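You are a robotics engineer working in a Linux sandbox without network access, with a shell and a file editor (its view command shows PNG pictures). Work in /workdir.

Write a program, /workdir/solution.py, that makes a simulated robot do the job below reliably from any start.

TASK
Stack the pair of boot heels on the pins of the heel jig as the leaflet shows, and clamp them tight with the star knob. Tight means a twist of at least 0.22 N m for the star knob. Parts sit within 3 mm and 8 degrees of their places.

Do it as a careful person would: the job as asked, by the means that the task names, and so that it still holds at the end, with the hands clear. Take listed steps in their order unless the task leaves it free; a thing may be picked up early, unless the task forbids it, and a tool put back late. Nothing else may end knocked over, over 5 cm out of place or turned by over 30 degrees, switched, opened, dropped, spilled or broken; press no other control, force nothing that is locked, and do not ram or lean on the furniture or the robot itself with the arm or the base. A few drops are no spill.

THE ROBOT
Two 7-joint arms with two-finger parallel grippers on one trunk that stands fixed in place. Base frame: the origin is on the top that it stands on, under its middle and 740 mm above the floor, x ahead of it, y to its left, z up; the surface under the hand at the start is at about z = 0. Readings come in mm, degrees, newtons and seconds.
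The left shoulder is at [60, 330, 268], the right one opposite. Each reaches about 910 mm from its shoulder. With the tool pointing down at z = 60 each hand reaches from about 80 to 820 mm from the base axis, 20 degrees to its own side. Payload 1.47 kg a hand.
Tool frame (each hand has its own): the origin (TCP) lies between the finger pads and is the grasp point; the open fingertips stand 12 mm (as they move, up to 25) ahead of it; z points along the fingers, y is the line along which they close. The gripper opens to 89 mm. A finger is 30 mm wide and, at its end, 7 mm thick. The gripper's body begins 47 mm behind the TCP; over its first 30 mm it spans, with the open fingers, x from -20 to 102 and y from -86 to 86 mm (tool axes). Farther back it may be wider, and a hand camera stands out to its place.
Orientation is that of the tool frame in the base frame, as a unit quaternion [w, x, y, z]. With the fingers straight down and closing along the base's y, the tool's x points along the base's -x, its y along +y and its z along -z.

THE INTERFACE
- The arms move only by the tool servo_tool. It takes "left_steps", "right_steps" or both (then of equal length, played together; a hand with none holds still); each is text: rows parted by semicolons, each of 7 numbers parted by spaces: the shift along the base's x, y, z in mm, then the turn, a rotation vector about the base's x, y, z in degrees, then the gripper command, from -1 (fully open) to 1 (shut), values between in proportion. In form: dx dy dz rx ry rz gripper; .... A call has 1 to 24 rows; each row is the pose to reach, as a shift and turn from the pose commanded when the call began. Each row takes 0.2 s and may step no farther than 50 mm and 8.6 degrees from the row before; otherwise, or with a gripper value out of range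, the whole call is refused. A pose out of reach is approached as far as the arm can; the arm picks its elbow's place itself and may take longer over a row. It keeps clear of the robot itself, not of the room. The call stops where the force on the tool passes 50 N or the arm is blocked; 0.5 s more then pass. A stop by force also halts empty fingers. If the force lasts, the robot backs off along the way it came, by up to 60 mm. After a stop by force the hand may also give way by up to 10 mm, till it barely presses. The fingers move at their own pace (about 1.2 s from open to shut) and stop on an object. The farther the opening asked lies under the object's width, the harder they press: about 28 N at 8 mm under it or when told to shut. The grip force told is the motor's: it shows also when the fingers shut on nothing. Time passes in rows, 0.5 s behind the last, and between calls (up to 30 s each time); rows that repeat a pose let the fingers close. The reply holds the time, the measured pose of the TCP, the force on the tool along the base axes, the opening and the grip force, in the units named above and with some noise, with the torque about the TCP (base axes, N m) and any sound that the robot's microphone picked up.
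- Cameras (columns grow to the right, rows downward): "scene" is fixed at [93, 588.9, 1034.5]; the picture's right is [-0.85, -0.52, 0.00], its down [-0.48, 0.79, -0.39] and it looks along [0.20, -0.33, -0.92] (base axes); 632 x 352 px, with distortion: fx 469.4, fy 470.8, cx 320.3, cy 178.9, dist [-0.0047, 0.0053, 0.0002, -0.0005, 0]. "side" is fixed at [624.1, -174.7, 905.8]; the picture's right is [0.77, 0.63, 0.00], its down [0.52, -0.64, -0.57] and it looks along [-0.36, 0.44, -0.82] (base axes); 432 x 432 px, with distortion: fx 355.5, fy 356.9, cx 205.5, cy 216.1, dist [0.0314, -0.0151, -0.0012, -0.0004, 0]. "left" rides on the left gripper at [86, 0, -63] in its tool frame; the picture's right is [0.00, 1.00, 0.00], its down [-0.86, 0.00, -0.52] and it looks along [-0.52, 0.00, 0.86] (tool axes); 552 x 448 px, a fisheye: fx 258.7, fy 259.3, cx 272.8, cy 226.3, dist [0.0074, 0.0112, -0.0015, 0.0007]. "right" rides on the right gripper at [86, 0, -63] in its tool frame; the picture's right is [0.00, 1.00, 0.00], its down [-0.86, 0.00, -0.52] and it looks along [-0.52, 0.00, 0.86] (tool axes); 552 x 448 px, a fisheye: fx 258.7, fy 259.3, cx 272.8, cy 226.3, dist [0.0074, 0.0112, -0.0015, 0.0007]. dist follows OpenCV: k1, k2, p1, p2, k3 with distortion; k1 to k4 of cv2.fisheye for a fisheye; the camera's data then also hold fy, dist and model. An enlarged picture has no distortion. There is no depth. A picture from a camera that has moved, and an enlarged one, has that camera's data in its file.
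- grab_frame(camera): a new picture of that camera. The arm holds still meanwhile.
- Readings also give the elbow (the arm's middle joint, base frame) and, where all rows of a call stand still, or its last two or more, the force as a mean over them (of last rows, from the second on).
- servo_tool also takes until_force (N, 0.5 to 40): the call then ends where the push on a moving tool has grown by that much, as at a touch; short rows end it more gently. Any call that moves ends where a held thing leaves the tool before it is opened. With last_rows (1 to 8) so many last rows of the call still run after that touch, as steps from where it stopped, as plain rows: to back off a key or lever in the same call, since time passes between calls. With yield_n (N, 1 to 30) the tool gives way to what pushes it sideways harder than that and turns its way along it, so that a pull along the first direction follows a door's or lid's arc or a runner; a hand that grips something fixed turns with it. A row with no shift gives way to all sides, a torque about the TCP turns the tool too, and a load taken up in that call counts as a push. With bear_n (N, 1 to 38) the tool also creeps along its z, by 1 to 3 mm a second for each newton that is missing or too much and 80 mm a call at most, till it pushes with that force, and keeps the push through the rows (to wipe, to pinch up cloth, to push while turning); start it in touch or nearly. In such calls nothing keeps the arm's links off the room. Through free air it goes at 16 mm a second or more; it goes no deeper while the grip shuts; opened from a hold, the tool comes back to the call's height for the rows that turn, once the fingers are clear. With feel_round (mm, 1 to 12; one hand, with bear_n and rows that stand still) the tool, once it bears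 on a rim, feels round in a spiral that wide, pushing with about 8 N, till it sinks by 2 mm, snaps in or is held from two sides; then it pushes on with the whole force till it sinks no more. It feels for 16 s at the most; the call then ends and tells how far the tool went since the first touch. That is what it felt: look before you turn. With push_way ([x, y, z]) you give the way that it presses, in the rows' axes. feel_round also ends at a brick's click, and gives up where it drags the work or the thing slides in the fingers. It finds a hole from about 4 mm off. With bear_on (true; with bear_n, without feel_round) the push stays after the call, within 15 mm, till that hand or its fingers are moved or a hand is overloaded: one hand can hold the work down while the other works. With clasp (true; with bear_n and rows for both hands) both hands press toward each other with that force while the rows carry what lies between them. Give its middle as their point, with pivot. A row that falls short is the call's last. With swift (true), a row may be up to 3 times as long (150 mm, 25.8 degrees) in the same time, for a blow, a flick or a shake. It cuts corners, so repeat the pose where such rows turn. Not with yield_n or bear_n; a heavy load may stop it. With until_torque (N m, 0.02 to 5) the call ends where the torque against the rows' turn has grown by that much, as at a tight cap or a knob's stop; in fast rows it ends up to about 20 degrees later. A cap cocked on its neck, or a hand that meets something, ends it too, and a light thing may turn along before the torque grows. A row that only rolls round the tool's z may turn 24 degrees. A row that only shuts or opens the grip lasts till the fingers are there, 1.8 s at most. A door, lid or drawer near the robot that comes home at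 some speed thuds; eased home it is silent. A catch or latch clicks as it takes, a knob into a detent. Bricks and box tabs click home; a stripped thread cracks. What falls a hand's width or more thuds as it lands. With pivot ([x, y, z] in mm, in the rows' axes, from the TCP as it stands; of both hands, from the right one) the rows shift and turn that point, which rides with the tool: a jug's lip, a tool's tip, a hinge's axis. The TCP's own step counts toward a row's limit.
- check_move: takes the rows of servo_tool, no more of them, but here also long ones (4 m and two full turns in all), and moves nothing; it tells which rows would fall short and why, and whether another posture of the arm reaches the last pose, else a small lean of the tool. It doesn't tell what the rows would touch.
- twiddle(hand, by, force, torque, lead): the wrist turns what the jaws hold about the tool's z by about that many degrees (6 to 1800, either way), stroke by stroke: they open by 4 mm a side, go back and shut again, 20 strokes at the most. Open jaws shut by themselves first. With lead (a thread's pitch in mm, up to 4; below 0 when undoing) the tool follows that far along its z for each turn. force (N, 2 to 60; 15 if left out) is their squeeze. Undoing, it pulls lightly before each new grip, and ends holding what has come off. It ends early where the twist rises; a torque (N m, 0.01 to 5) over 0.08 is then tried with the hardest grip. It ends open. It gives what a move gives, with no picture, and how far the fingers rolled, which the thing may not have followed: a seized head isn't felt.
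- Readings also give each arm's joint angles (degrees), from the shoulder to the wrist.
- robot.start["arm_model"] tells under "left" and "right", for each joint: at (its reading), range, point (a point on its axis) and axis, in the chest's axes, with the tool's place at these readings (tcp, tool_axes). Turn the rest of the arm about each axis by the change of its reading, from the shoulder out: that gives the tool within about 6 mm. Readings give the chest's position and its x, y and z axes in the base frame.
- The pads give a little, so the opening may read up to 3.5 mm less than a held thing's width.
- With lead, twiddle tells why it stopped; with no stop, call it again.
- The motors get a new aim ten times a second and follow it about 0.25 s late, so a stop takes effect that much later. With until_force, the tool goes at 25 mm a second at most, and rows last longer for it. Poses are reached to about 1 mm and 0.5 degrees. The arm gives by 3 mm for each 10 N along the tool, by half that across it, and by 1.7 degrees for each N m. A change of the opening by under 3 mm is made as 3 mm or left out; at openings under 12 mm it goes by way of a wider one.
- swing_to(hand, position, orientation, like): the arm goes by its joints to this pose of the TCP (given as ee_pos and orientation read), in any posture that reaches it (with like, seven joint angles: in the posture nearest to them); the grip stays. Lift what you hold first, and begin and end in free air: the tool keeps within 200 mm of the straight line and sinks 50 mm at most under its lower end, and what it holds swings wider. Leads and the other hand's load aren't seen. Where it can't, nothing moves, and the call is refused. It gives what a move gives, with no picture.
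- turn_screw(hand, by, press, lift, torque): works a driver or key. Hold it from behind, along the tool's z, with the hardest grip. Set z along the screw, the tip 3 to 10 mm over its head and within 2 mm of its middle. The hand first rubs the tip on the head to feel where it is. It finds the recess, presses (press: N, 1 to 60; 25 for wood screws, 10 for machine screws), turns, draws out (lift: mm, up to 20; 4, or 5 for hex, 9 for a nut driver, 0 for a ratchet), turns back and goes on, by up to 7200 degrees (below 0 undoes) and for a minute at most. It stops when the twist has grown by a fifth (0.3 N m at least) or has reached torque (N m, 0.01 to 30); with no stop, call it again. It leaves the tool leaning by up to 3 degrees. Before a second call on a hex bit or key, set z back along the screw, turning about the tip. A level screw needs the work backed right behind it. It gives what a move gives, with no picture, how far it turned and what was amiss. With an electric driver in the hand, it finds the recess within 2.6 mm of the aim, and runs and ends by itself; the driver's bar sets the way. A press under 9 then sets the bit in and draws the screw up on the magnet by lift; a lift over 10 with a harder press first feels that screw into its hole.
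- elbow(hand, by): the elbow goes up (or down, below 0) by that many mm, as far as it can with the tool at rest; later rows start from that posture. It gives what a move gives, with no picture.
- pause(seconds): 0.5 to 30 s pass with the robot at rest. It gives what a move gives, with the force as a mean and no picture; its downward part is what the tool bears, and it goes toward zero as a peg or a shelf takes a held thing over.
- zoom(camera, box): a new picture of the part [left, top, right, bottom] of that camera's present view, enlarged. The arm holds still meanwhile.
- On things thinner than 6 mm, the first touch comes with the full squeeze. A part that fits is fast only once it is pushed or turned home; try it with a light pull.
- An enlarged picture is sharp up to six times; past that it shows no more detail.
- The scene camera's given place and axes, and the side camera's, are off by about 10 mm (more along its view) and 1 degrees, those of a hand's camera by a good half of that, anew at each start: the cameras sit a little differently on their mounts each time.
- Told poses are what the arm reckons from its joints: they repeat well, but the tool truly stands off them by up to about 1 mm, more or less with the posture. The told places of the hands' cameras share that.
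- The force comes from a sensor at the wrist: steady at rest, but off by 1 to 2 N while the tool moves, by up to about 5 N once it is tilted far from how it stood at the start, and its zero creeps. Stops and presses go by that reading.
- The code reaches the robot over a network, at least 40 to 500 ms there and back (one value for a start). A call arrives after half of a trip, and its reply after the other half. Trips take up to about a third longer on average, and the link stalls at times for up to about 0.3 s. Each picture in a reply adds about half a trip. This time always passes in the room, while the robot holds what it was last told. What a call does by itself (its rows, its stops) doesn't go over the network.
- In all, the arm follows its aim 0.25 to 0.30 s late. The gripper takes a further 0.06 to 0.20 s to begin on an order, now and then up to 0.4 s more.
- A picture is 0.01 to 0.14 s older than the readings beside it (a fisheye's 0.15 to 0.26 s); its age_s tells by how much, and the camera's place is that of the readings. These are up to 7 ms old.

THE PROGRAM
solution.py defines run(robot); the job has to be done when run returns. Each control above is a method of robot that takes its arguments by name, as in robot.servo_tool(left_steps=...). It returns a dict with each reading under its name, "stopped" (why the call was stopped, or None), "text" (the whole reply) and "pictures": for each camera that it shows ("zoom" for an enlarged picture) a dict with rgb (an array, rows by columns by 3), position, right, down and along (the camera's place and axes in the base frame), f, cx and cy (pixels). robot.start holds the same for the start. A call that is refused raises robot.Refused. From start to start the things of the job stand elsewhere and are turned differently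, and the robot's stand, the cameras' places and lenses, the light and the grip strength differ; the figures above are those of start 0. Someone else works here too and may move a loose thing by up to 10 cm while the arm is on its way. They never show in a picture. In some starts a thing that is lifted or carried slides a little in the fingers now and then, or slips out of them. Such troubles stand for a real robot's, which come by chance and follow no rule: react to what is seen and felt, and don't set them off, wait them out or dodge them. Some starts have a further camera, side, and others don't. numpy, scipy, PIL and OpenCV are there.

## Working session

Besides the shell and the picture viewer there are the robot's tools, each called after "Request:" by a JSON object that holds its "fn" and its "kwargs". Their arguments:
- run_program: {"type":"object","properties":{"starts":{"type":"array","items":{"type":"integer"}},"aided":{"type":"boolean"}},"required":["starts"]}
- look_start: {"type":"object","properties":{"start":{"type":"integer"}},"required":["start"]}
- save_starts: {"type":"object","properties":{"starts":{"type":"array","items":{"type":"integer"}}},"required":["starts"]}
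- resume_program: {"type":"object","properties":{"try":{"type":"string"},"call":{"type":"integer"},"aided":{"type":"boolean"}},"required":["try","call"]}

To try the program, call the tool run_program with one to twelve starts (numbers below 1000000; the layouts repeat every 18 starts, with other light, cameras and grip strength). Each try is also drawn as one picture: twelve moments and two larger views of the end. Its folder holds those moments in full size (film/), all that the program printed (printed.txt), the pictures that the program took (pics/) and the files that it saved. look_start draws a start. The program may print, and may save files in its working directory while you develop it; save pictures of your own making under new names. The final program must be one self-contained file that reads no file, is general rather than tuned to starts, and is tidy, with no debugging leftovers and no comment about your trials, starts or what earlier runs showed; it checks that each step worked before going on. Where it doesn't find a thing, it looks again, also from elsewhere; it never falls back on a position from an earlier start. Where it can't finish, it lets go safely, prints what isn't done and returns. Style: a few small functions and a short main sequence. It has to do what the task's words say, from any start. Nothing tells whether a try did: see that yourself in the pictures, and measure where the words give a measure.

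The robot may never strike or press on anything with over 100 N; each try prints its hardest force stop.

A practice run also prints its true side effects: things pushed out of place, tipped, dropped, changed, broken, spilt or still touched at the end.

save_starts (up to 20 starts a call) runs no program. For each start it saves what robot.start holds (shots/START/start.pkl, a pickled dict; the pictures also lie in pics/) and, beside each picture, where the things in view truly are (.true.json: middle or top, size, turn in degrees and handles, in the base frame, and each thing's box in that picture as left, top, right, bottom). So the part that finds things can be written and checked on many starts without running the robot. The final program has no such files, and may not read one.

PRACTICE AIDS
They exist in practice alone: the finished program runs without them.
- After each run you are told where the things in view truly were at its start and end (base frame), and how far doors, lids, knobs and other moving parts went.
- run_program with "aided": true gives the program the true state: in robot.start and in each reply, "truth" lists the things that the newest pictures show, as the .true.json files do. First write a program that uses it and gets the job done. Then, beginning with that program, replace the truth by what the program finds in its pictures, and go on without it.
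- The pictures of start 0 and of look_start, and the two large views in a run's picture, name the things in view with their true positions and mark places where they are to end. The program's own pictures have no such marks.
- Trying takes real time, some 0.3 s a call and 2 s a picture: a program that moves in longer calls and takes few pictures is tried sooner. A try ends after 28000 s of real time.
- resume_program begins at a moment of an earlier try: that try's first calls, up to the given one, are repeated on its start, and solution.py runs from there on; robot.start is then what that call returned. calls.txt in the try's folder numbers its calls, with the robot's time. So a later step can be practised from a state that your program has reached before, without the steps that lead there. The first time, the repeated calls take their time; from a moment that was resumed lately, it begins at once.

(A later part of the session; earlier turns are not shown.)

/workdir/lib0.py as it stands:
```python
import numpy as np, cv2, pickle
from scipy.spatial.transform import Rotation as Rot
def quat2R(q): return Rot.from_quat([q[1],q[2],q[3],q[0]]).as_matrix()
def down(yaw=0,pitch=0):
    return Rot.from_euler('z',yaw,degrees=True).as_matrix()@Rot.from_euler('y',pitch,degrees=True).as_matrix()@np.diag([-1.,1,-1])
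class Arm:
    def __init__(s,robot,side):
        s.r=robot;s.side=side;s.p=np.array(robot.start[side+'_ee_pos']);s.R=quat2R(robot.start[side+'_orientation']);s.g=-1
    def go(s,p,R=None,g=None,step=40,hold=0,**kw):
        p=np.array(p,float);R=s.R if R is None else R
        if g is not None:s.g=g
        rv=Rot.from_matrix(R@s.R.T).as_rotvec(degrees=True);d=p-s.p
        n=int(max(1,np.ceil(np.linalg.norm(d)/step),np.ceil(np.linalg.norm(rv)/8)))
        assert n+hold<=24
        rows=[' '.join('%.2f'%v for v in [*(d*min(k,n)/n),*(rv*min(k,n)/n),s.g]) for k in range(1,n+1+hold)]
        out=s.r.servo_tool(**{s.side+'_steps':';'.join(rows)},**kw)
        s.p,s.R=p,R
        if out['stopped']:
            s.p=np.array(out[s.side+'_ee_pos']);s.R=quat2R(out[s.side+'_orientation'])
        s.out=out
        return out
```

Request:
{"fn": "run_program", "kwargs": {"starts": [3], "aided": true}}

```text
start 3: the program ran to its end; ended at 9 s after 15 calls; force stops 0; side effects: none; picture: runs/002_start3/film.png
truly, at the start (base frame, mm): rubber top piece middle [340.0, 322.0, 25.0], turned -71.0 degrees; rubber top piece middle [196.0, -300.0, 25.0], turned -89.0 degrees; dark leather lift middle [289.0, 203.0, 24.0], turned -65.0 degrees; dark leather lift middle [200.0, -208.0, 24.0], turned -92.0 degrees; pale leather lift middle [254.0, 288.0, 24.0], turned -68.0 degrees; pale leather lift middle [288.0, -304.0, 24.0], turned -92.0 degrees; fibre seat lift middle [374.0, 237.0, 24.0], turned -68.0 degrees; fibre seat lift middle [291.0, -212.0, 24.0], turned -95.0 degrees; press plate middle [421.0, 41.0, 18.0], turned -86.0 degrees; brass spacer middle [434.0, -108.0, 5.0], turned 105.0 degrees; star knob middle [386.0, -171.0, 14.0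], turned 179.0 degrees; heel leaflet middle [581.0, 39.0, 133.0], turned -88.0 degrees; wooden block middle [421.0, 41.0, 7.0], turned -86.0 degrees; lift board middle [314.0, 262.0, 11.0], turned -68.0 degrees
truly, at the end (base frame, mm): rubber top piece middle [340.0, 322.0, 25.0], turned -71.0 degrees; rubber top piece middle [196.0, -300.0, 25.0], turned -89.0 degrees; dark leather lift middle [289.0, 203.0, 24.0], turned -65.0 degrees; dark leather lift middle [200.0, -208.0, 24.0], turned -92.0 degrees; pale leather lift middle [254.0, 288.0, 24.0], turned -68.0 degrees; pale leather lift middle [288.0, -304.0, 24.0], turned -92.0 degrees; fibre seat lift middle [374.0, 237.0, 24.0], turned -68.0 degrees; fibre seat lift middle [291.0, -212.0, 24.0], turned -95.0 degrees; press plate middle [421.0, 41.0, 18.0], turned -86.0 degrees; brass spacer middle [434.0, -108.0, 5.0], turned 105.0 degrees; star knob middle [386.0, -171.0, 14.0], turned 179.0 degrees; lift board middle [243.0, -256.0, 11.0], turned -92.0 degrees; hook punch middle [315.0, -402.0, 31.0], turned 90.0 degrees; nylon collar middle [365.0, -402.0, 14.0], turned 90.0 degrees; eyelet die middle [261.0, -402.0, 22.0], turned 90.0 degrees; die spring middle [421.0, -402.0, 31.0], turned 90.0 degrees
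time_s: 1.2
left_ee_pos: [384.1, 373.7, 353.8]
left_orientation: [0.001, 0.001, 1.0, 0.0]
left_ft_force: [0.0, -0.1, -0.1]
left_moment: [0.01, 0.0, 0.0]
left_grip_width: 88.8
left_grasp_force: 0.0
left_joint angles: [-55.5, -37.1, 32.8, 122.6, 19.2, 89.7, 151.5]
left_elbow: [3.0, 197.1, 528.1]
right_ee_pos: [419.6, 38.9, 330.2]
right_orientation: [0.0, 0.0, 1.0, -0.001]
right_ft_force: [-0.1, -0.2, 0.0]
right_moment: [0.03, -0.01, 0.0]
right_grip_width: 88.8
right_grasp_force: 0.0
right_joint angles: [34.9, 7.4, 11.8, 91.4, -1.6, 81.4, -133.1]
right_elbow: [126.9, -270.2, 552.2]
right joints allow a turn about the tool's z of: [310.0, -40.0]
chest position: [-0.1, 0.1, 268.1]
chest axes: [[1.0, 0.0, 0.0], [0.0, 1.0, 0.0], [0.0, 0.0, 1.0]] dict_keys([])
taken
1.32 times; it has an f, cx and cy of its own {'position': array([277.1,  40. , 279.5]), 'right': array([0.0035, 1.    , 0.0013]), 'down': array([ 0.6277, -0.0031,  0.7784]), 'along': array([ 0.7784, -0.0019, -0.6277]), 'f': 342.7, 'cx': 270.7, 'cy': 350.1, 'age_s': 0.205} (552, 552, 3)
```

```bash
cd /workdir; ls -R runs | head -80; cat runs/002_start3/calls.txt
```

```text
runs:
002_start3

runs/002_start3:
calls.txt
film
film.png
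pics
printed.txt
solution.py

runs/002_start3/film:
00_0s.png
01_0s.png
02_0s.png
03_6s.png
04_6s.png
05_6s.png
06_6s.png
07_6s.png
08_6s.png
09_9s.png
10_9s.png
11_9s.png

runs/002_start3/pics:
000_left.json
000_left.png
000_right.json
000_right.png
000_scene.json
000_scene.png
000_side.json
000_side.png
002_right.json
002_right.png
004_right.json
004_right.png
005_zoom.json
005_zoom.png
006_zoom.json
006_zoom.png
007_zoom.json
007_zoom.png
008_zoom.json
008_zoom.png
009_zoom.json
009_zoom.png
012_right.json
012_right.png
013_zoom.json
013_zoom.png
015_right.json
015_right.png
016_zoom.json
016_zoom.png
1 1.2 s servo_tool
2 1.3 s grab_frame
3 2.8 s servo_tool
4 3.0 s grab_frame
5 3.2 s zoom
6 3.4 s zoom
7 3.6 s zoom
8 3.8 s zoom
9 4.0 s zoom
10 5.6 s servo_tool
11 5.7 s grab_frame
12 6.0 s zoom
13 8.2 s servo_tool
14 8.4 s grab_frame
15 8.6 s zoom
```

View /workdir/runs/002_start3/film.png

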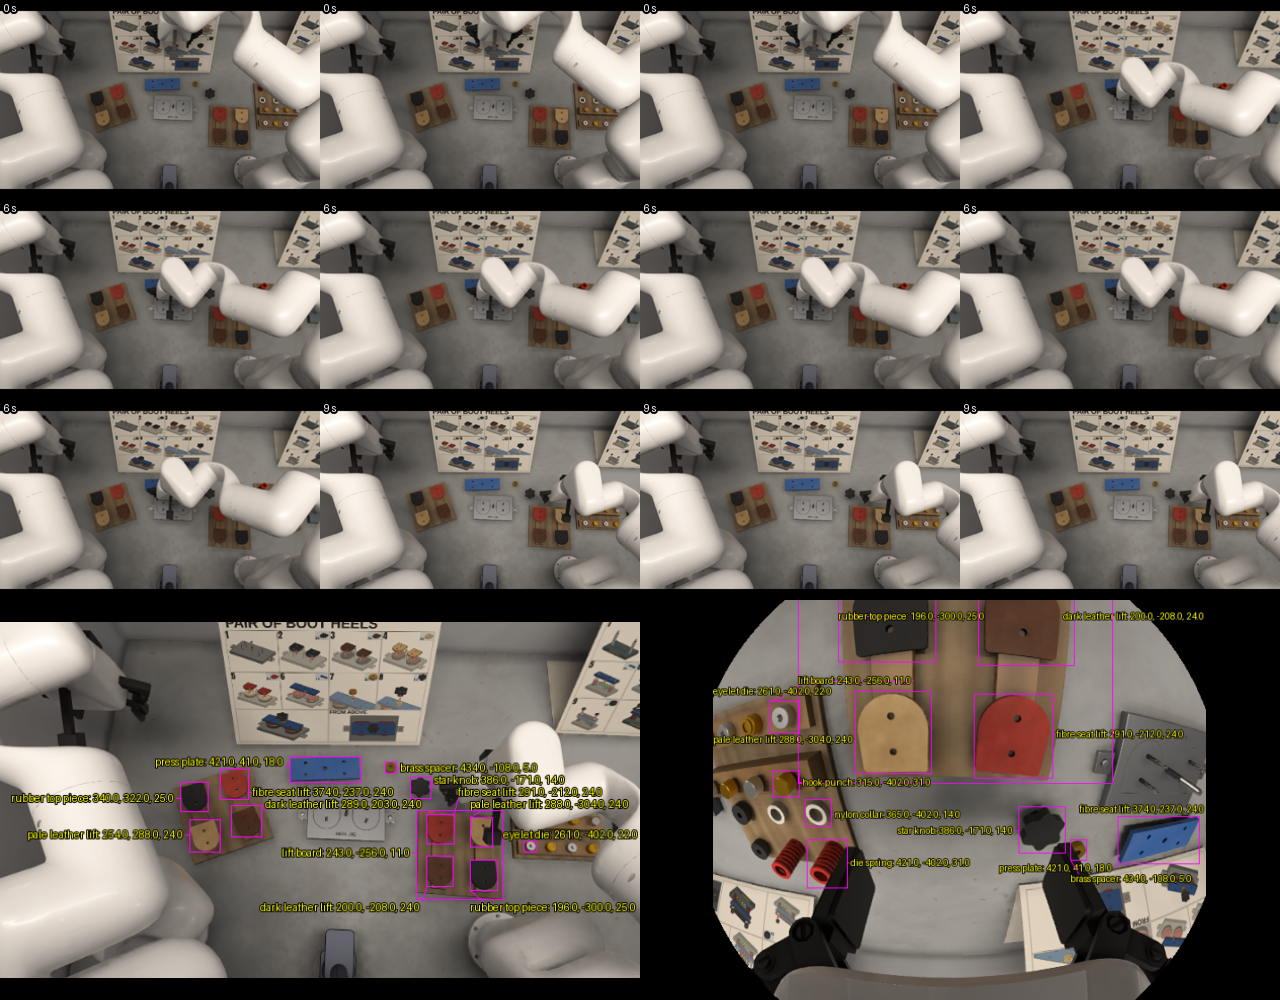

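```bash
cd /workdir; cat > mont.py <<'EOF'
import sys,cv2,numpy as np
def mont(files,out,cols=3,rot=False,h=None):
    ims=[cv2.imread(f) if isinstance(f,str) else f for f in files]
    if rot: ims=[i[::-1,::-1] for i in ims]
    if h: ims=[cv2.resize(i,(int(i.shape[1]*h/i.shape[0]),h),interpolation=cv2.INTER_AREA if h<i.shape[0] else cv2.INTER_CUBIC) for i in ims]
    H=max(i.shape[0] for i in ims);W=max(i.shape[1] for i in ims)
    rows=(len(ims)+cols-1)//cols
    M=np.zeros((rows*H,cols*W,3),np.uint8)
    for k,i in enumerate(ims):
        M[k//cols*H:k//cols*H+i.shape[0],k%cols*W:k%cols*W+i.shape[1]]=i
        if isinstance(files[k],str): cv2.putText(M,files[k].split('/')[-1][:-4],(k%cols*W+3,k//cols*H+14),0,0.5,(0,255,255),1)
    cv2.imwrite(out,M)
if __name__=='__main__':
    mont(sys.argv[5:],sys.argv[1],int(sys.argv[2]),sys.argv[3]=='r',int(sys.argv[4]) or None)
EOF
cd runs/002_start3/pics; python3 /workdir/mont.py /workdir/v/a.png 3 r 0 004_right.png 005_zoom.png 006_zoom.png 007_zoom.png 008_zoom.png 009_zoom.png;  python3 /workdir/mont.py /workdir/v/b.png 2 r 0 012_right.png 013_zoom.png 015_right.png 016_zoom.png
```

```text
(no output)
```

View /workdir/v/a.png

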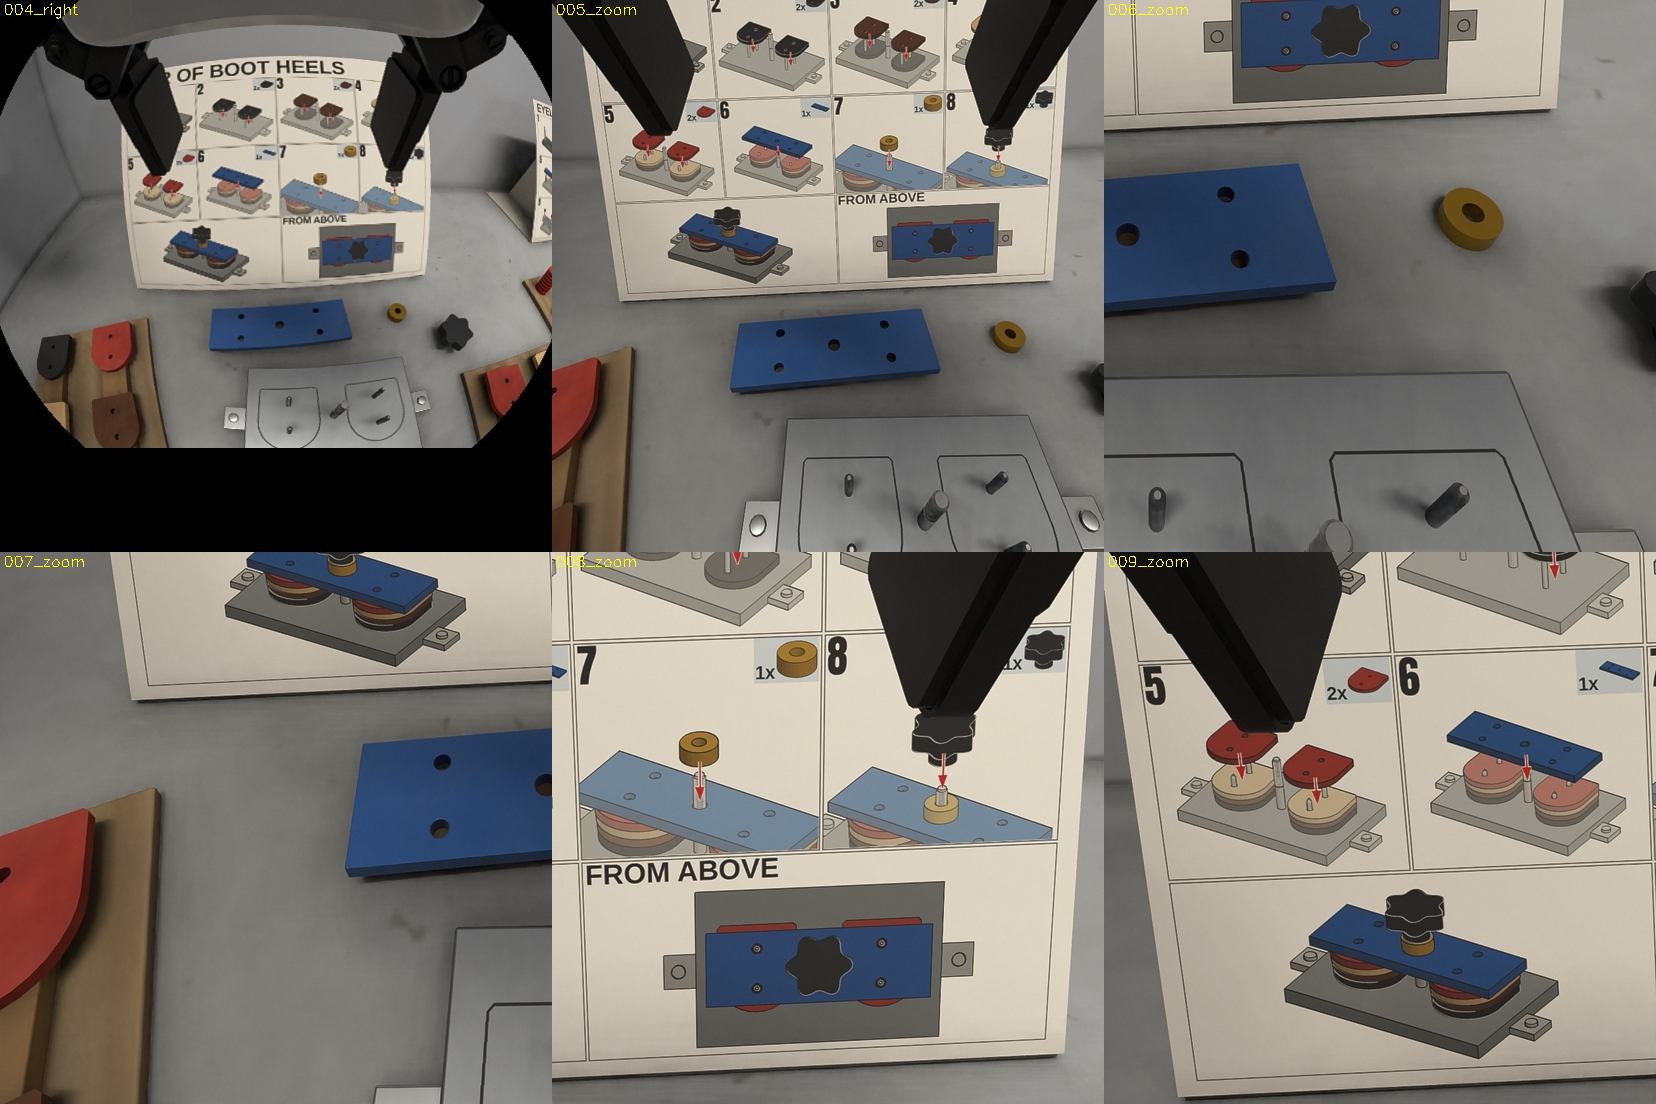

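View /workdir/v/b.png

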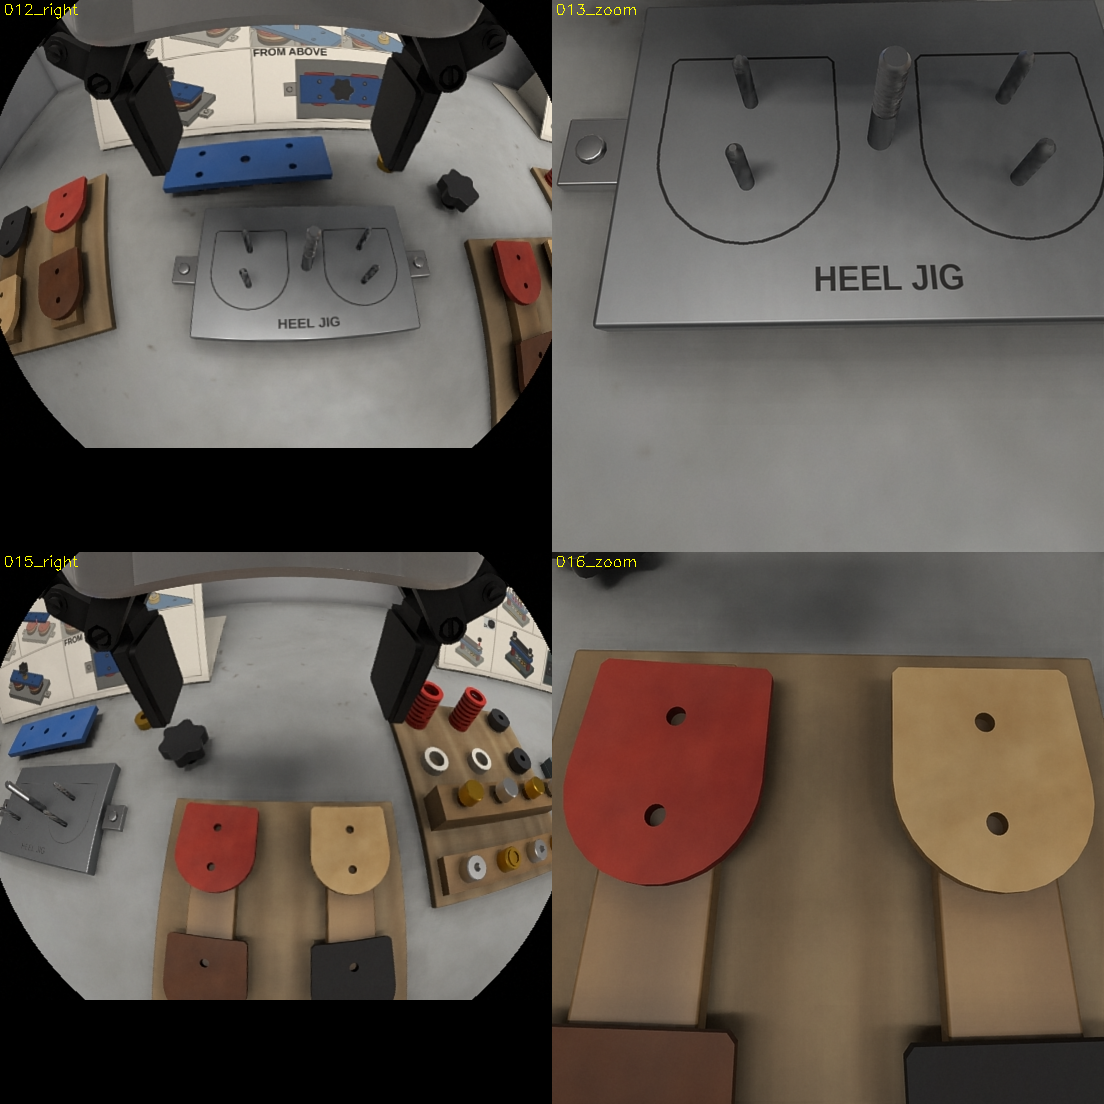

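```bash
cd /workdir; cat > geo.py <<'EOF'
import numpy as np, cv2, json, pickle, glob
def proj(pic,P):
    P=np.asarray(P,float)-np.array(pic['position'])
    x,y,z=P@np.array(pic['right']),P@np.array(pic['down']),P@np.array(pic['along'])
    z=np.maximum(z,1e-6);a,b=x/z,y/z
    m=pic.get('model')
    if m=='fisheye':
        r=np.hypot(a,b)+1e-12;t=np.arctan(r);k=pic['dist']
        s=t*(1+k[0]*t**2+k[1]*t**4+k[2]*t**6+k[3]*t**8)/r;a,b=a*s,b*s
    elif m=='radial':
        k1,k2,p1,p2,k3=pic['dist'];r2=a*a+b*b;s=1+k1*r2+k2*r2**2+k3*r2**3
        a,b=a*s+2*p1*a*b+p2*(r2+2*a*a),b*s+p1*(r2+2*b*b)+2*p2*a*b
    return np.stack([pic['f']*a+pic['cx'],pic.get('fy',pic['f'])*b+pic['cy']],-1)
def load(f):
    f=f[:-4] if f.endswith('.png') else f
    p=json.load(open(f+'.json'));p['rgb']=cv2.imread(f+'.png')[:,:,::-1].copy();return p
def plane(pic,o,u,v,nu,nv):
    U,V=np.meshgrid(np.arange(nu),np.arange(nv))
    P=np.array(o)+U[...,None]*np.array(u)+V[...,None]*np.array(v)
    q=proj(pic,P).astype(np.float32)
    return cv2.remap(pic['rgb'],q[...,0],q[...,1],cv2.INTER_CUBIC)
def truth(i):
    things={}
    for f in glob.glob(f'/workdir/shots/{i}/pics/*.true.json'):
        for t in json.load(open(f))['things']:
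            things[(t['name'],tuple(t['centre']))]=t
    return [things[k] for k in sorted(things)]
def start(i): return pickle.load(open(f'/workdir/shots/{i}/start.pkl','rb'))
EOF
python3 -c "
from geo import *
from mont import mont
ims=[]
for i in range(18):
    T=truth(i)
    print(i,' '.join('%s(%d,%d,%d)'%({'lift board':'B','press plate':'P','star knob':'K','brass spacer':'S','heel leaflet':'L','rubber top piece':'r','dark leather lift':'d'}[t['name']],t['centre'][0],t['centre'][1],t['yaw']) for t in T if t['name'] in ('press plate','star knob','brass spacer','heel leaflet','dark leather lift','rubber top piece')))
    s=start(i)
    im=plane(s['pictures']['scene'],[700,750,10],[0,-2.2,0],[-2.2,0,0],600,350)[:,:,::-1].copy()
    for (x,y) in [(0,0),(60,330),(60,-330)]:
        cv2.circle(im,(int((750-y)/2.2),int((700-x)/2.2)),4,(0,255,0),-1)
    cv2.putText(im,str(i),(5,25),0,0.9,(0,255,255),2)
    ims.append(im)
mont(ims[:9],'v/a.png',3);mont(ims[9:],'v/b.png',3)
"
```

```text
0 S(487,-88,70) d(181,26,-99) d(206,372,-69) L(621,245,-91) P(428,125,-120) r(166,-65,-96) r(264,489,-75) K(423,280,-68)
1 S(224,394,86) d(162,509,-99) d(238,110,-82) P(394,430,-69) r(251,19,-79) r(272,580,-105) K(547,51,177)
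2 S(116,-107,-159) d(157,127,-96) d(252,-239,-85) L(574,-60,-88) P(381,13,-68) r(260,-331,-82) r(263,203,-102) K(136,-26,-125)
3 S(434,-108,105) d(200,-208,-92) d(289,203,-65) L(581,39,-88) P(421,41,-86) r(196,-300,-89) r(340,322,-71) K(386,-171,179)
4 S(164,-178,-57) d(221,182,-95) d(269,-230,-99) L(549,-103,-90) P(387,-35,-88) r(256,-321,-96) r(326,260,-101) K(117,58,27)
5 S(507,-156,-145) d(164,-116,-85) d(217,252,-84) L(619,105,-91) P(427,119,-112) r(173,-207,-82) r(303,350,-90) K(357,-55,123)
6 S(418,-119,-42) d(156,134,-83) d(214,-226,-105) L(569,-96,-91) P(370,2,-64) r(191,-315,-102) r(241,232,-89) K(407,-199,15)
7 S(187,-22,9) d(205,301,-74) d(313,-104,-66) L(616,104,-92) P(430,147,-81) r(274,412,-80) r(351,-188,-63) K(443,311,-156)
8 S(401,-263,143) d(212,131,-89) d(226,-237,-90) L(582,-60,-90) P(406,-27,-93) r(227,-329,-87) r(307,219,-95) K(142,11,29)
9 S(90,181,82) d(250,-171,-101) d(319,223,-87) L(612,-63,-93) P(416,82,-85) r(232,-262,-98) r(411,314,-93) K(455,-52,68)
10 S(496,-56,159) d(268,208,-62) d(329,-206,-77) L(626,-20,-90) P(436,33,-92) r(312,330,-68) r(350,-296,-74) K(91,-201,-58)
11 S(126,201,-66) d(208,-22,-119) d(359,311,-93) L(632,90,-90) P(437,154,-96) r(163,-102,-116) r(460,394,-99) K(466,-26,-96)
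12 S(535,-247,-167) d(265,-182,-95) d(280,179,-84) L(596,37,-93) P(421,26,-86) r(258,-274,-92) r(367,276,-90) K(475,-322,-144)
13 S(194,-64,50) d(215,-166,-87) d(224,238,-85) L(575,8,-87) P(373,78,-95) r(220,-257,-84) r(313,333,-91) K(384,-48,-56)
14 S(92,-52,-138) d(140,98,-73) d(251,-248,-91) L(579,-90,-88) P(367,-29,-89) r(207,210,-79) r(249,-340,-88) K(369,-148,14)
15 S(420,191,64) d(216,221,-98) d(303,-187,-97) L(618,15,-87) P(446,-38,-110) r(291,-278,-94) r(324,294,-104) K(209,46,-140)
16 S(242,-103,71) d(188,220,-116) d(233,-214,-80) L(618,-29,-93) P(442,108,-96) r(249,-305,-77) r(313,256,-122) K(438,-132,14)
17 S(140,-84,8) d(217,156,-76) d(248,-214,-81) L(626,-29,-91) P(438,4,-110) r(262,-305,-78) r(290,264,-82) K(465,-134,45)
```

View /workdir/v/a.png

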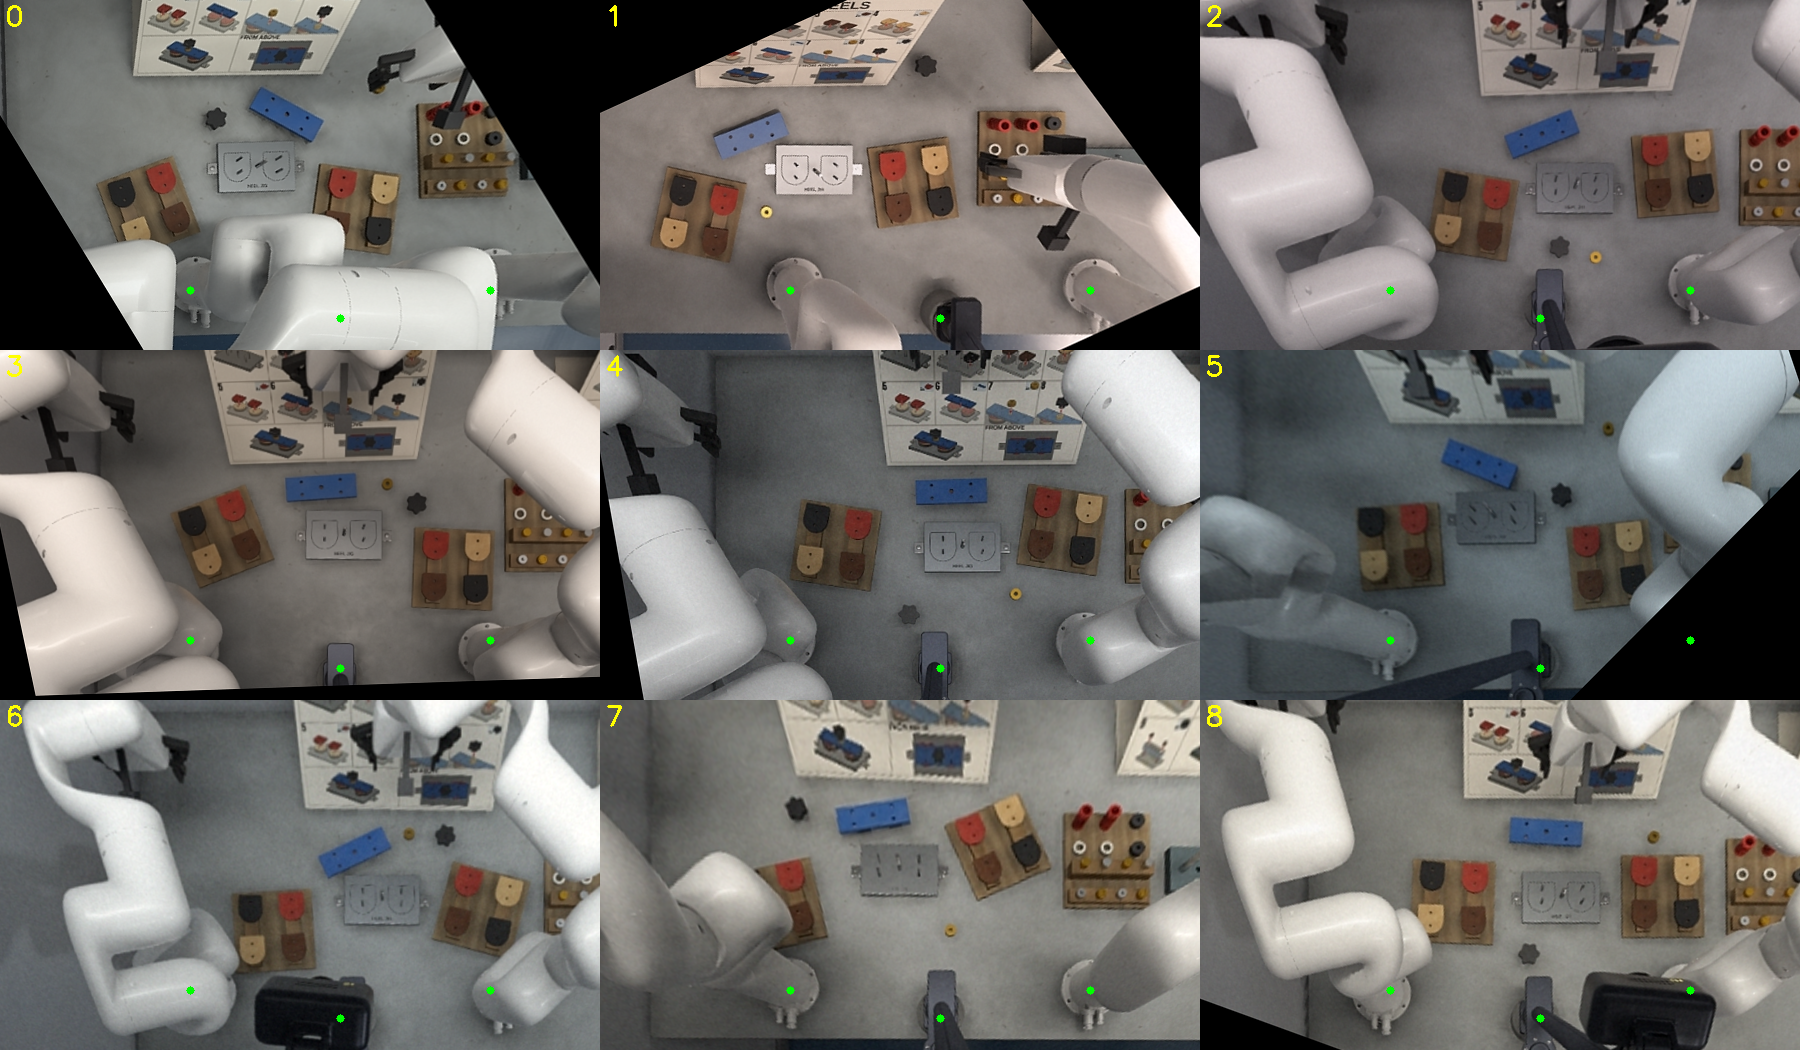

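```bash
cd /workdir; cat geo.py lib0.py > solution.py; cat >> solution.py <<'EOF'
def head(phi,pitch=0): return down(phi-180,pitch)
LOG=[]
def snap(a,tag,P=None,half=60):
    o=a.r.grab_frame(camera=a.side);pic=o['pictures'][a.side]
    LOG.append((tag,'full',pic,{k:v for k,v in a.out.items() if k not in('pictures','truth')}))
    if P is not None:
        for Q,h in P:
            c=proj(pic,np.array(Q,float));d=np.linalg.norm(np.array(Q)-pic['position']);r=h/d*pic['f']
            box=[int(max(0,c[0]-r)),int(max(0,c[1]-r)),int(min(551,c[0]+r)),int(min(447,c[1]+r))]
            z=a.r.zoom(camera=a.side,box=box)
            LOG.append((tag,box,z['pictures']['zoom'],{k:v for k,v in a.out.items() if k not in('pictures','truth')}))
    print(tag,o.keys())
def turn(a,p,phi0,phi1):
    n=int(np.ceil(abs(phi1-phi0)/100)) or 1
    p0=a.p.copy()
    for k in range(1,n+1):
        o=a.go(p0+(np.array(p)-p0)*k/n,head(phi0+(phi1-phi0)*k/n),hold=2 if k==n else 0)
    print(p,phi1,o[a.side+'_ee_pos'],o['stopped'])
def run(robot):
    a=Arm(robot,'right')
    J=np.array([298,-8,12.])
    JL,JR=J+[0,45,10],J+[0,-45,10]
    a.go([330,-8,200])
    phi=180
    for p,ph in [([330,-8,130],180),([330,-8,90],180),([298,-48,100],90),([298,-53,75],90),([298,30,100],90),([270,-8,110],0),([298,30,100],-90),([298,-53,75],-90)]:
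        if ph!=phi: a.go([a.p[0],a.p[1],130])
        turn(a,[p[0],p[1],max(p[2],a.p[2])],phi,ph);phi=ph
        a.go(p,hold=2)
        snap(a,'jig',[(JL,45),(JR,45)])
    a.go([298,-53,130])
    for L in ([291,-212,27],[288,-304,27],[200,-208,27],[196,-300,27]):
        for ph in ((-90,0,90) if phi==-90 else (90,0,-90)):
            d=np.array([np.cos(np.radians(ph)),np.sin(np.radians(ph)),0])
            turn(a,np.array(L)-d*50+[0,0,70],phi,ph);phi=ph
            snap(a,'lift',[(L,42)])
    turn(a,[340,-60,150],phi,90);phi=90
    for L,h in (([421,41,22],85),([434,-108,10],22),([386,-171,27],35)):
        for ph in ((90,180) if phi==90 else (180,90)):
            d=np.array([np.cos(np.radians(ph)),np.sin(np.radians(ph)),0])
            turn(a,np.array([L[0],L[1],100])-d*10,phi,ph);phi=ph
            snap(a,'misc',[(L,h)])
    turn(a,[180,-20,100],phi,90)
    for g in (-1,-0.5,-0.25,0,0.5,1):
        a.go([180,-20,40],g=g,hold=6)
        o=a.go([180,-20,5],step=3,until_force=3)
        print('touch',g,o['right_ee_pos'],o['right_grip_width'],o['right_ft_force'],o['stopped'])
        o=robot.pause(seconds=0.5)
        print('     ',o['right_ee_pos'],o['right_ft_force'])
    print(o['text'])
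    a.go([180,-20,100])
    print(robot.check_move(right_steps='-100 0 -70 0 0 0 -1')['text'])
    o=robot.check_move(right_steps='0 -290 0 0 0 -90 -1;-10 -290 -60 0 0 -90 -1;-50 -290 -60 0 0 -90 -1; -100 -290 -60 0 0 -90 -1')
    print(o)
    pickle.dump(LOG,open('log.pkl','wb'))
EOF
```

```text
(no output)
```

Request:
{"fn": "run_program", "kwargs": {"starts": [3]}}

```text
start 3: the program ran to its end; ended at 139 s after 123 calls; force stops 0; side effects: none; picture: runs/003_start3/film.png
truly, at the start (base frame, mm): rubber top piece middle [340.0, 322.0, 25.0], turned -71.0 degrees; rubber top piece middle [196.0, -300.0, 25.0], turned -89.0 degrees; dark leather lift middle [289.0, 203.0, 24.0], turned -65.0 degrees; dark leather lift middle [200.0, -208.0, 24.0], turned -92.0 degrees; pale leather lift middle [254.0, 288.0, 24.0], turned -68.0 degrees; pale leather lift middle [288.0, -304.0, 24.0], turned -92.0 degrees; fibre seat lift middle [374.0, 237.0, 24.0], turned -68.0 degrees; fibre seat lift middle [291.0, -212.0, 24.0], turned -95.0 degrees; press plate middle [421.0, 41.0, 18.0], turned -86.0 degrees; brass spacer middle [434.0, -108.0, 5.0], turned 105.0 degrees; star knob middle [386.0, -171.0, 14.0], turned 179.0 degrees; heel leaflet middle [581.0, 39.0, 133.0], turned -88.0 degrees; wooden block middle [421.0, 41.0, 7.0], turned -86.0 degrees; lift board middle [314.0, 262.0, 11.0], turned -68.0 degrees
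truly, at the end (base frame, mm): rubber top piece middle [340.0, 322.0, 25.0], turned -71.0 degrees; rubber top piece middle [196.0, -300.0, 25.0], turned -89.0 degrees; dark leather lift middle [289.0, 203.0, 24.0], turned -65.0 degrees; dark leather lift middle [200.0, -208.0, 24.0], turned -92.0 degrees; pale leather lift middle [254.0, 288.0, 24.0], turned -68.0 degrees; pale leather lift middle [288.0, -304.0, 24.0], turned -92.0 degrees; fibre seat lift middle [374.0, 237.0, 24.0], turned -68.0 degrees; fibre seat lift middle [291.0, -212.0, 24.0], turned -95.0 degrees; press plate middle [421.0, 41.0, 18.0], turned -86.0 degrees; brass spacer middle [434.0, -108.0, 5.0], turned 105.0 degrees; star knob middle [386.0, -171.0, 14.0], turned 179.0 degrees; lift board middle [243.0, -256.0, 11.0], turned -92.0 degrees; wooden block middle [421.0, 41.0, 7.0], turned -86.0 degrees; lift board middle [314.0, 262.0, 11.0], turned -68.0 degrees; heel leaflet middle [581.0, 39.0, 133.0], turned -88.0 degrees; eyelet die middle [261.0, -402.0, 22.0], turned 90.0 degrees
0.1, -20.0, 19.8] [0.5, -0.2, 0.5]
touch -0.25 [180.1, -19.3, 22.0] 56.0 [0.4, -0.2, 0.7] stopped in row 8 (right hand): the force on the tool changed by as much as was asked; the commanded pose now lies on the row's line, as far along as the tool got
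      [180.1, -19.4, 22.0] [0.1, 0.2, 0.4]
touch 0 [179.4, -20.5, 23.9] 44.0 [0.5, -0.6, 0.7] stopped in row 7 (right hand): the force on the tool changed by as much as was asked; the commanded pose now lies on the row's line, as far along as the tool got
      [179.4, -20.5, 23.9] [0.4, -0.4, 0.4]
touch 0.5 [180.6, -20.4, 25.5] 22.1 [0.6, -0.3, 0.5] stopped in row 7 (right hand): the force on the tool changed by as much as was asked; the commanded pose now lies on the row's line, as far along as the tool got
      [180.4, -20.4, 25.5] [0.5, -0.1, 0.2]
touch 1 [179.8, -19.9, 24.3] 0.0 [0.3, -0.3, 0.6] stopped in row 7 (right hand): the force on the tool changed by as much as was asked; the commanded pose now lies on the row's line, as far along as the tool got
      [179.8, -19.9, 24.3] [0.1, -0.1, 0.3]
time_s: 137.8
left_ee_pos: [384.4, 373.6, 353.6]
left_orientation: [0.001, 0.001, 1.0, 0.0]
left_ft_force: [0.0, 0.1, -0.4]
left_mean force: [-0.11, 0.06, -0.12]
left_moment: [-0.02, -0.01, 0.0]
left_grip_width: 88.8
left_grasp_force: 0.0
left_joint angles: [-55.5, -37.1, 32.8, 122.6, 19.1, 89.7, 151.5]
left_elbow: [3.0, 197.1, 528.1]
right_ee_pos: [179.8, -19.9, 24.3]
right_orientation: [0.003, 0.258, 0.966, -0.001]
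right_ft_force: [0.1, -0.1, 0.3]
right_mean force: [0.14, -0.1, 0.35]
right_moment: [0.01, 0.07, 0.01]
right_grip_width: 0.0
right_grasp_force: 20.2
right_joint angles: [154.2, -73.6, -91.3, 149.7, -82.8, 75.5, -27.2]
right_elbow: [336.0, -405.0, 350.1]
chest position: [-0.1, 0.1, 268.1]
chest axes: [[1.0, 0.0, 0.0], [0.0, 1.0, 0.0], [0.0, 0.0, 1.0]]
right hand would fall short: row 1 (row 1: the arm would meet the robot's body; short by 20.0 mm and 0.0 degrees; no clear posture reaches the last pose from here; it does with the tool turned by [-13.0, 7.0, 0.0] degrees about the base axes)
{'stopped': None, 'text': 'right hand would fall short: row 1, 2, 3, 4 (row 1: joint 2, 4 at its end (1 is at the shoulder); short by 45.0 mm and 13.0 degrees; no clear posture reaches the last pose from here)', 'right hand would fall short': 'row 1, 2, 3, 4 (row 1: joint 2, 4 at its end (1 is at the shoulder); short by 45.0 mm and 13.0 degrees; no clear posture reaches the last pose from here)', 'pictures': {}}
```

```bash
cd /workdir; grep -v dict_keys runs/003_start3/printed.txt | cut -c1-150 | head -44; python3 -c "
import pickle,numpy as np
from mont import mont
L=pickle.load(open('runs/003_start3/log.pkl','rb'))
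print(len(L))
for k,(t,b,p,o) in enumerate(L):
    if b=='full': print(k,t,o['right_ee_pos'],o['right_orientation'],o['right_joint angles'])
mont([p['rgb'][:,:,::-1] for t,b,p,o in L[:24]],'v/a.png',6,False,320)
"
```

```text
[330, -8, np.float64(200.0)] 180 [330.4, -8.2, 199.7] None
[330, -8, np.float64(130.0)] 180 [330.3, -8.5, 130.3] None
[298, -48, np.float64(130.0)] 90 [297.7, -48.3, 129.6] None
[298, -53, np.float64(100.0)] 90 [297.8, -53.0, 99.8] None
[298, 30, 100] 90 [297.8, 29.8, 99.9] None
[270, -8, np.float64(130.0)] 0 [270.6, -7.9, 129.8] None
[298, 30, np.float64(130.0)] -90 [298.1, 29.6, 130.0] None
[298, -53, np.float64(100.0)] -90 [297.8, -53.0, 100.1] None
[ 291. -162.   97.] -90 [290.8, -162.6, 96.7] None
[ 241. -212.   97.] 0 [240.6, -212.4, 96.9] None
[ 291. -262.   97.] 90 [291.2, -262.4, 97.0] None
[ 288. -354.   97.] 90 [287.5, -354.4, 96.9] None
[ 238. -304.   97.] 0 [238.8, -304.3, 96.5] None
[ 288. -254.   97.] -90 [287.9, -254.1, 97.3] None
[ 200. -158.   97.] -90 [199.7, -158.3, 97.0] None
[ 150. -208.   97.] 0 [150.1, -208.0, 96.7] None
[ 200. -258.   97.] 90 [200.0, -258.3, 96.6] None
[ 196. -350.   97.] 90 [199.1, -280.8, 97.3] None
[ 146. -300.   97.] 0 [183.9, -264.0, 98.6] None
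[ 196. -250.   97.] -90 [234.4, -213.6, 98.4] None
[340, -60, 150] 90 [377.9, -23.0, 151.6] None
[421.  31. 100.] 90 [459.2, 67.4, 101.4] None
[431.  41. 100.] 180 [469.3, 77.0, 102.0] None
[ 444. -108.  100.] 180 [481.7, -71.5, 101.3] None
[ 434. -118.  100.] 90 [472.3, -81.7, 101.4] None
[ 386. -181.  100.] 90 [424.0, -144.6, 101.4] None
[ 396. -171.  100.] 180 [434.1, -134.7, 101.4] None
[180, -20, 100] 90 [217.7, 16.0, 101.3] None
touch -1 [218.2, 16.5, 12.5] 88.8 [0.2, -0.5, 1.3] stopped in row 12 (right hand): the force on the tool changed by as much as was asked; the commande
      [218.2, 16.6, 12.5] [0.2, -0.4, 0.8]
touch -0.5 [180.1, -20.0, 19.8] 66.9 [0.3, -0.2, 0.7] stopped in row 9 (right hand): the force on the tool changed by as much as was asked; the comman
      [180.1, -20.0, 19.8] [0.5, -0.2, 0.5]
touch -0.25 [180.1, -19.3, 22.0] 56.0 [0.4, -0.2, 0.7] stopped in row 8 (right hand): the force on the tool changed by as much as was asked; the comma
      [180.1, -19.4, 22.0] [0.1, 0.2, 0.4]
touch 0 [179.4, -20.5, 23.9] 44.0 [0.5, -0.6, 0.7] stopped in row 7 (right hand): the force on the tool changed by as much as was asked; the commanded
      [179.4, -20.5, 23.9] [0.4, -0.4, 0.4]
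touch 0.5 [180.6, -20.4, 25.5] 22.1 [0.6, -0.3, 0.5] stopped in row 7 (right hand): the force on the tool changed by as much as was asked; the command
      [180.4, -20.4, 25.5] [0.5, -0.1, 0.2]
touch 1 [179.8, -19.9, 24.3] 0.0 [0.3, -0.3, 0.6] stopped in row 7 (right hand): the force on the tool changed by as much as was asked; the commanded 
      [179.8, -19.9, 24.3] [0.1, -0.1, 0.3]
time_s: 137.8
left_ee_pos: [384.4, 373.6, 353.6]
left_orientation: [0.001, 0.001, 1.0, 0.0]
left_ft_force: [0.0, 0.1, -0.4]
60
0 jig [330.2, -8.6, 130.2] [0.0, -0.001, 1.0, -0.001] [35.5, -1.4, 14.5, 135.9, 0.4, 45.5, -130.4]
3 jig [330.2, -8.6, 90.1] [0.0, -0.001, 1.0, -0.001] [35.4, 3.7, 14.6, 138.0, -1.5, 38.5, -129.0]
6 jig [297.9, -48.1, 99.9] [0.001, 0.707, 0.708, 0.0] [29.9, -7.2, 20.3, 147.9, 3.7, 38.8, -43.0]
9 jig [298.1, -52.9, 75.1] [0.001, 0.707, 0.708, 0.0] [29.3, -3.7, 20.3, 149.8, 2.1, 33.7, -42.2]
12 jig [297.8, 29.6, 99.8] [0.002, 0.707, 0.708, 0.001] [32.6, 4.5, 24.0, 135.3, -3.1, 40.5, -31.2]
15 jig [269.7, -8.3, 110.0] [0.0, 1.0, 0.0, 0.0] [29.1, -6.0, 27.9, 144.4, 4.3, 41.1, 53.7]
18 jig [297.9, 30.1, 99.7] [0.001, 0.708, -0.706, -0.001] [24.7, 5.1, 31.9, 135.0, -3.9, 40.8, 149.3]
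21 jig [297.8, -53.2, 75.5] [0.001, 0.708, -0.706, -0.001] [20.8, -4.0, 28.8, 149.6, 3.7, 34.1, 136.4]
24 lift [290.8, -162.6, 96.7] [0.001, 0.707, -0.707, -0.001] [21.3, -24.2, 16.3, 163.5, 10.4, 40.4, 118.2]
26 lift [240.6, -212.4, 96.9] [-0.001, 1.0, 0.001, 0.002] [36.9, -44.9, -5.2, 176.3, -5.0, 48.3, 36.4]
28 lift [291.2, -262.4, 97.0] [-0.001, 0.706, 0.708, -0.001] [44.3, -40.7, -34.1, 170.5, -29.0, 48.8, -52.9]
30 lift [287.5, -354.4, 96.9] [-0.001, 0.707, 0.707, -0.001] [29.4, -49.0, -43.6, 171.5, -39.1, 55.5, -67.8]
32 lift [238.8, -304.3, 96.5] [0.001, 1.0, -0.001, 0.002] [25.3, -62.8, -25.6, 181.2, -26.1, 61.6, 26.0]
34 lift [287.9, -254.1, 97.3] [0.001, 0.708, -0.706, 0.0] [19.8, -36.0, -1.7, 171.8, -1.6, 44.3, 109.3]
36 lift [199.7, -158.3, 97.0] [0.001, 0.708, -0.706, -0.001] [40.3, -42.9, 13.9, 174.9, 12.8, 48.0, 131.8]
38 lift [150.1, -208.0, 96.7] [-0.001, 1.0, -0.001, 0.0] [96.1, -102.6, -57.6, 181.2, -57.4, 101.9, 97.2]
40 lift [200.0, -258.3, 96.6] [-0.002, 0.708, 0.706, -0.001] [72.5, -102.0, -59.4, 179.9, -59.2, 102.1, -17.4]
42 lift [199.1, -280.8, 97.3] [-0.001, 0.708, 0.706, -0.001] [65.5, -110.1, -60.0, 180.9, -59.6, 109.6, -23.4]
44 lift [183.9, -264.0, 98.6] [0.0, 0.866, 0.499, -0.003] [75.9, -115.9, -60.0, 181.1, -59.3, 115.5, 17.2]
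46 lift [234.4, -213.6, 98.4] [0.0, 0.966, -0.257, -0.004] [85.6, -76.4, -60.8, 171.5, -58.9, 80.7, 107.9]
48 misc [459.2, 67.4, 101.4] [0.001, 0.258, 0.966, -0.004] [167.4, -80.3, -86.2, 97.9, -79.8, 92.7, -64.3]
50 misc [469.3, 77.0, 102.0] [0.002, -0.5, 0.866, 0.0] [169.5, -82.6, -84.7, 94.7, -82.3, 94.5, -155.2]
52 misc [481.7, -71.5, 101.3] [0.002, -0.499, 0.866, 0.0] [143.0, -85.6, -80.8, 114.8, -82.2, 96.3, -161.3]
54 misc [472.3, -81.7, 101.4] [0.003, 0.257, 0.966, -0.003] [140.2, -81.1, -82.7, 117.8, -79.1, 92.6, -71.5]
56 misc [424.0, -144.6, 101.4] [0.003, 0.256, 0.967, -0.002] [125.0, -83.1, -79.1, 132.9, -77.9, 93.4, -71.4]
58 misc [434.1, -134.7, 101.4] [0.002, -0.501, 0.866, 0.001] [128.3, -88.6, -77.8, 130.2, -81.1, 98.1, -160.7]
```

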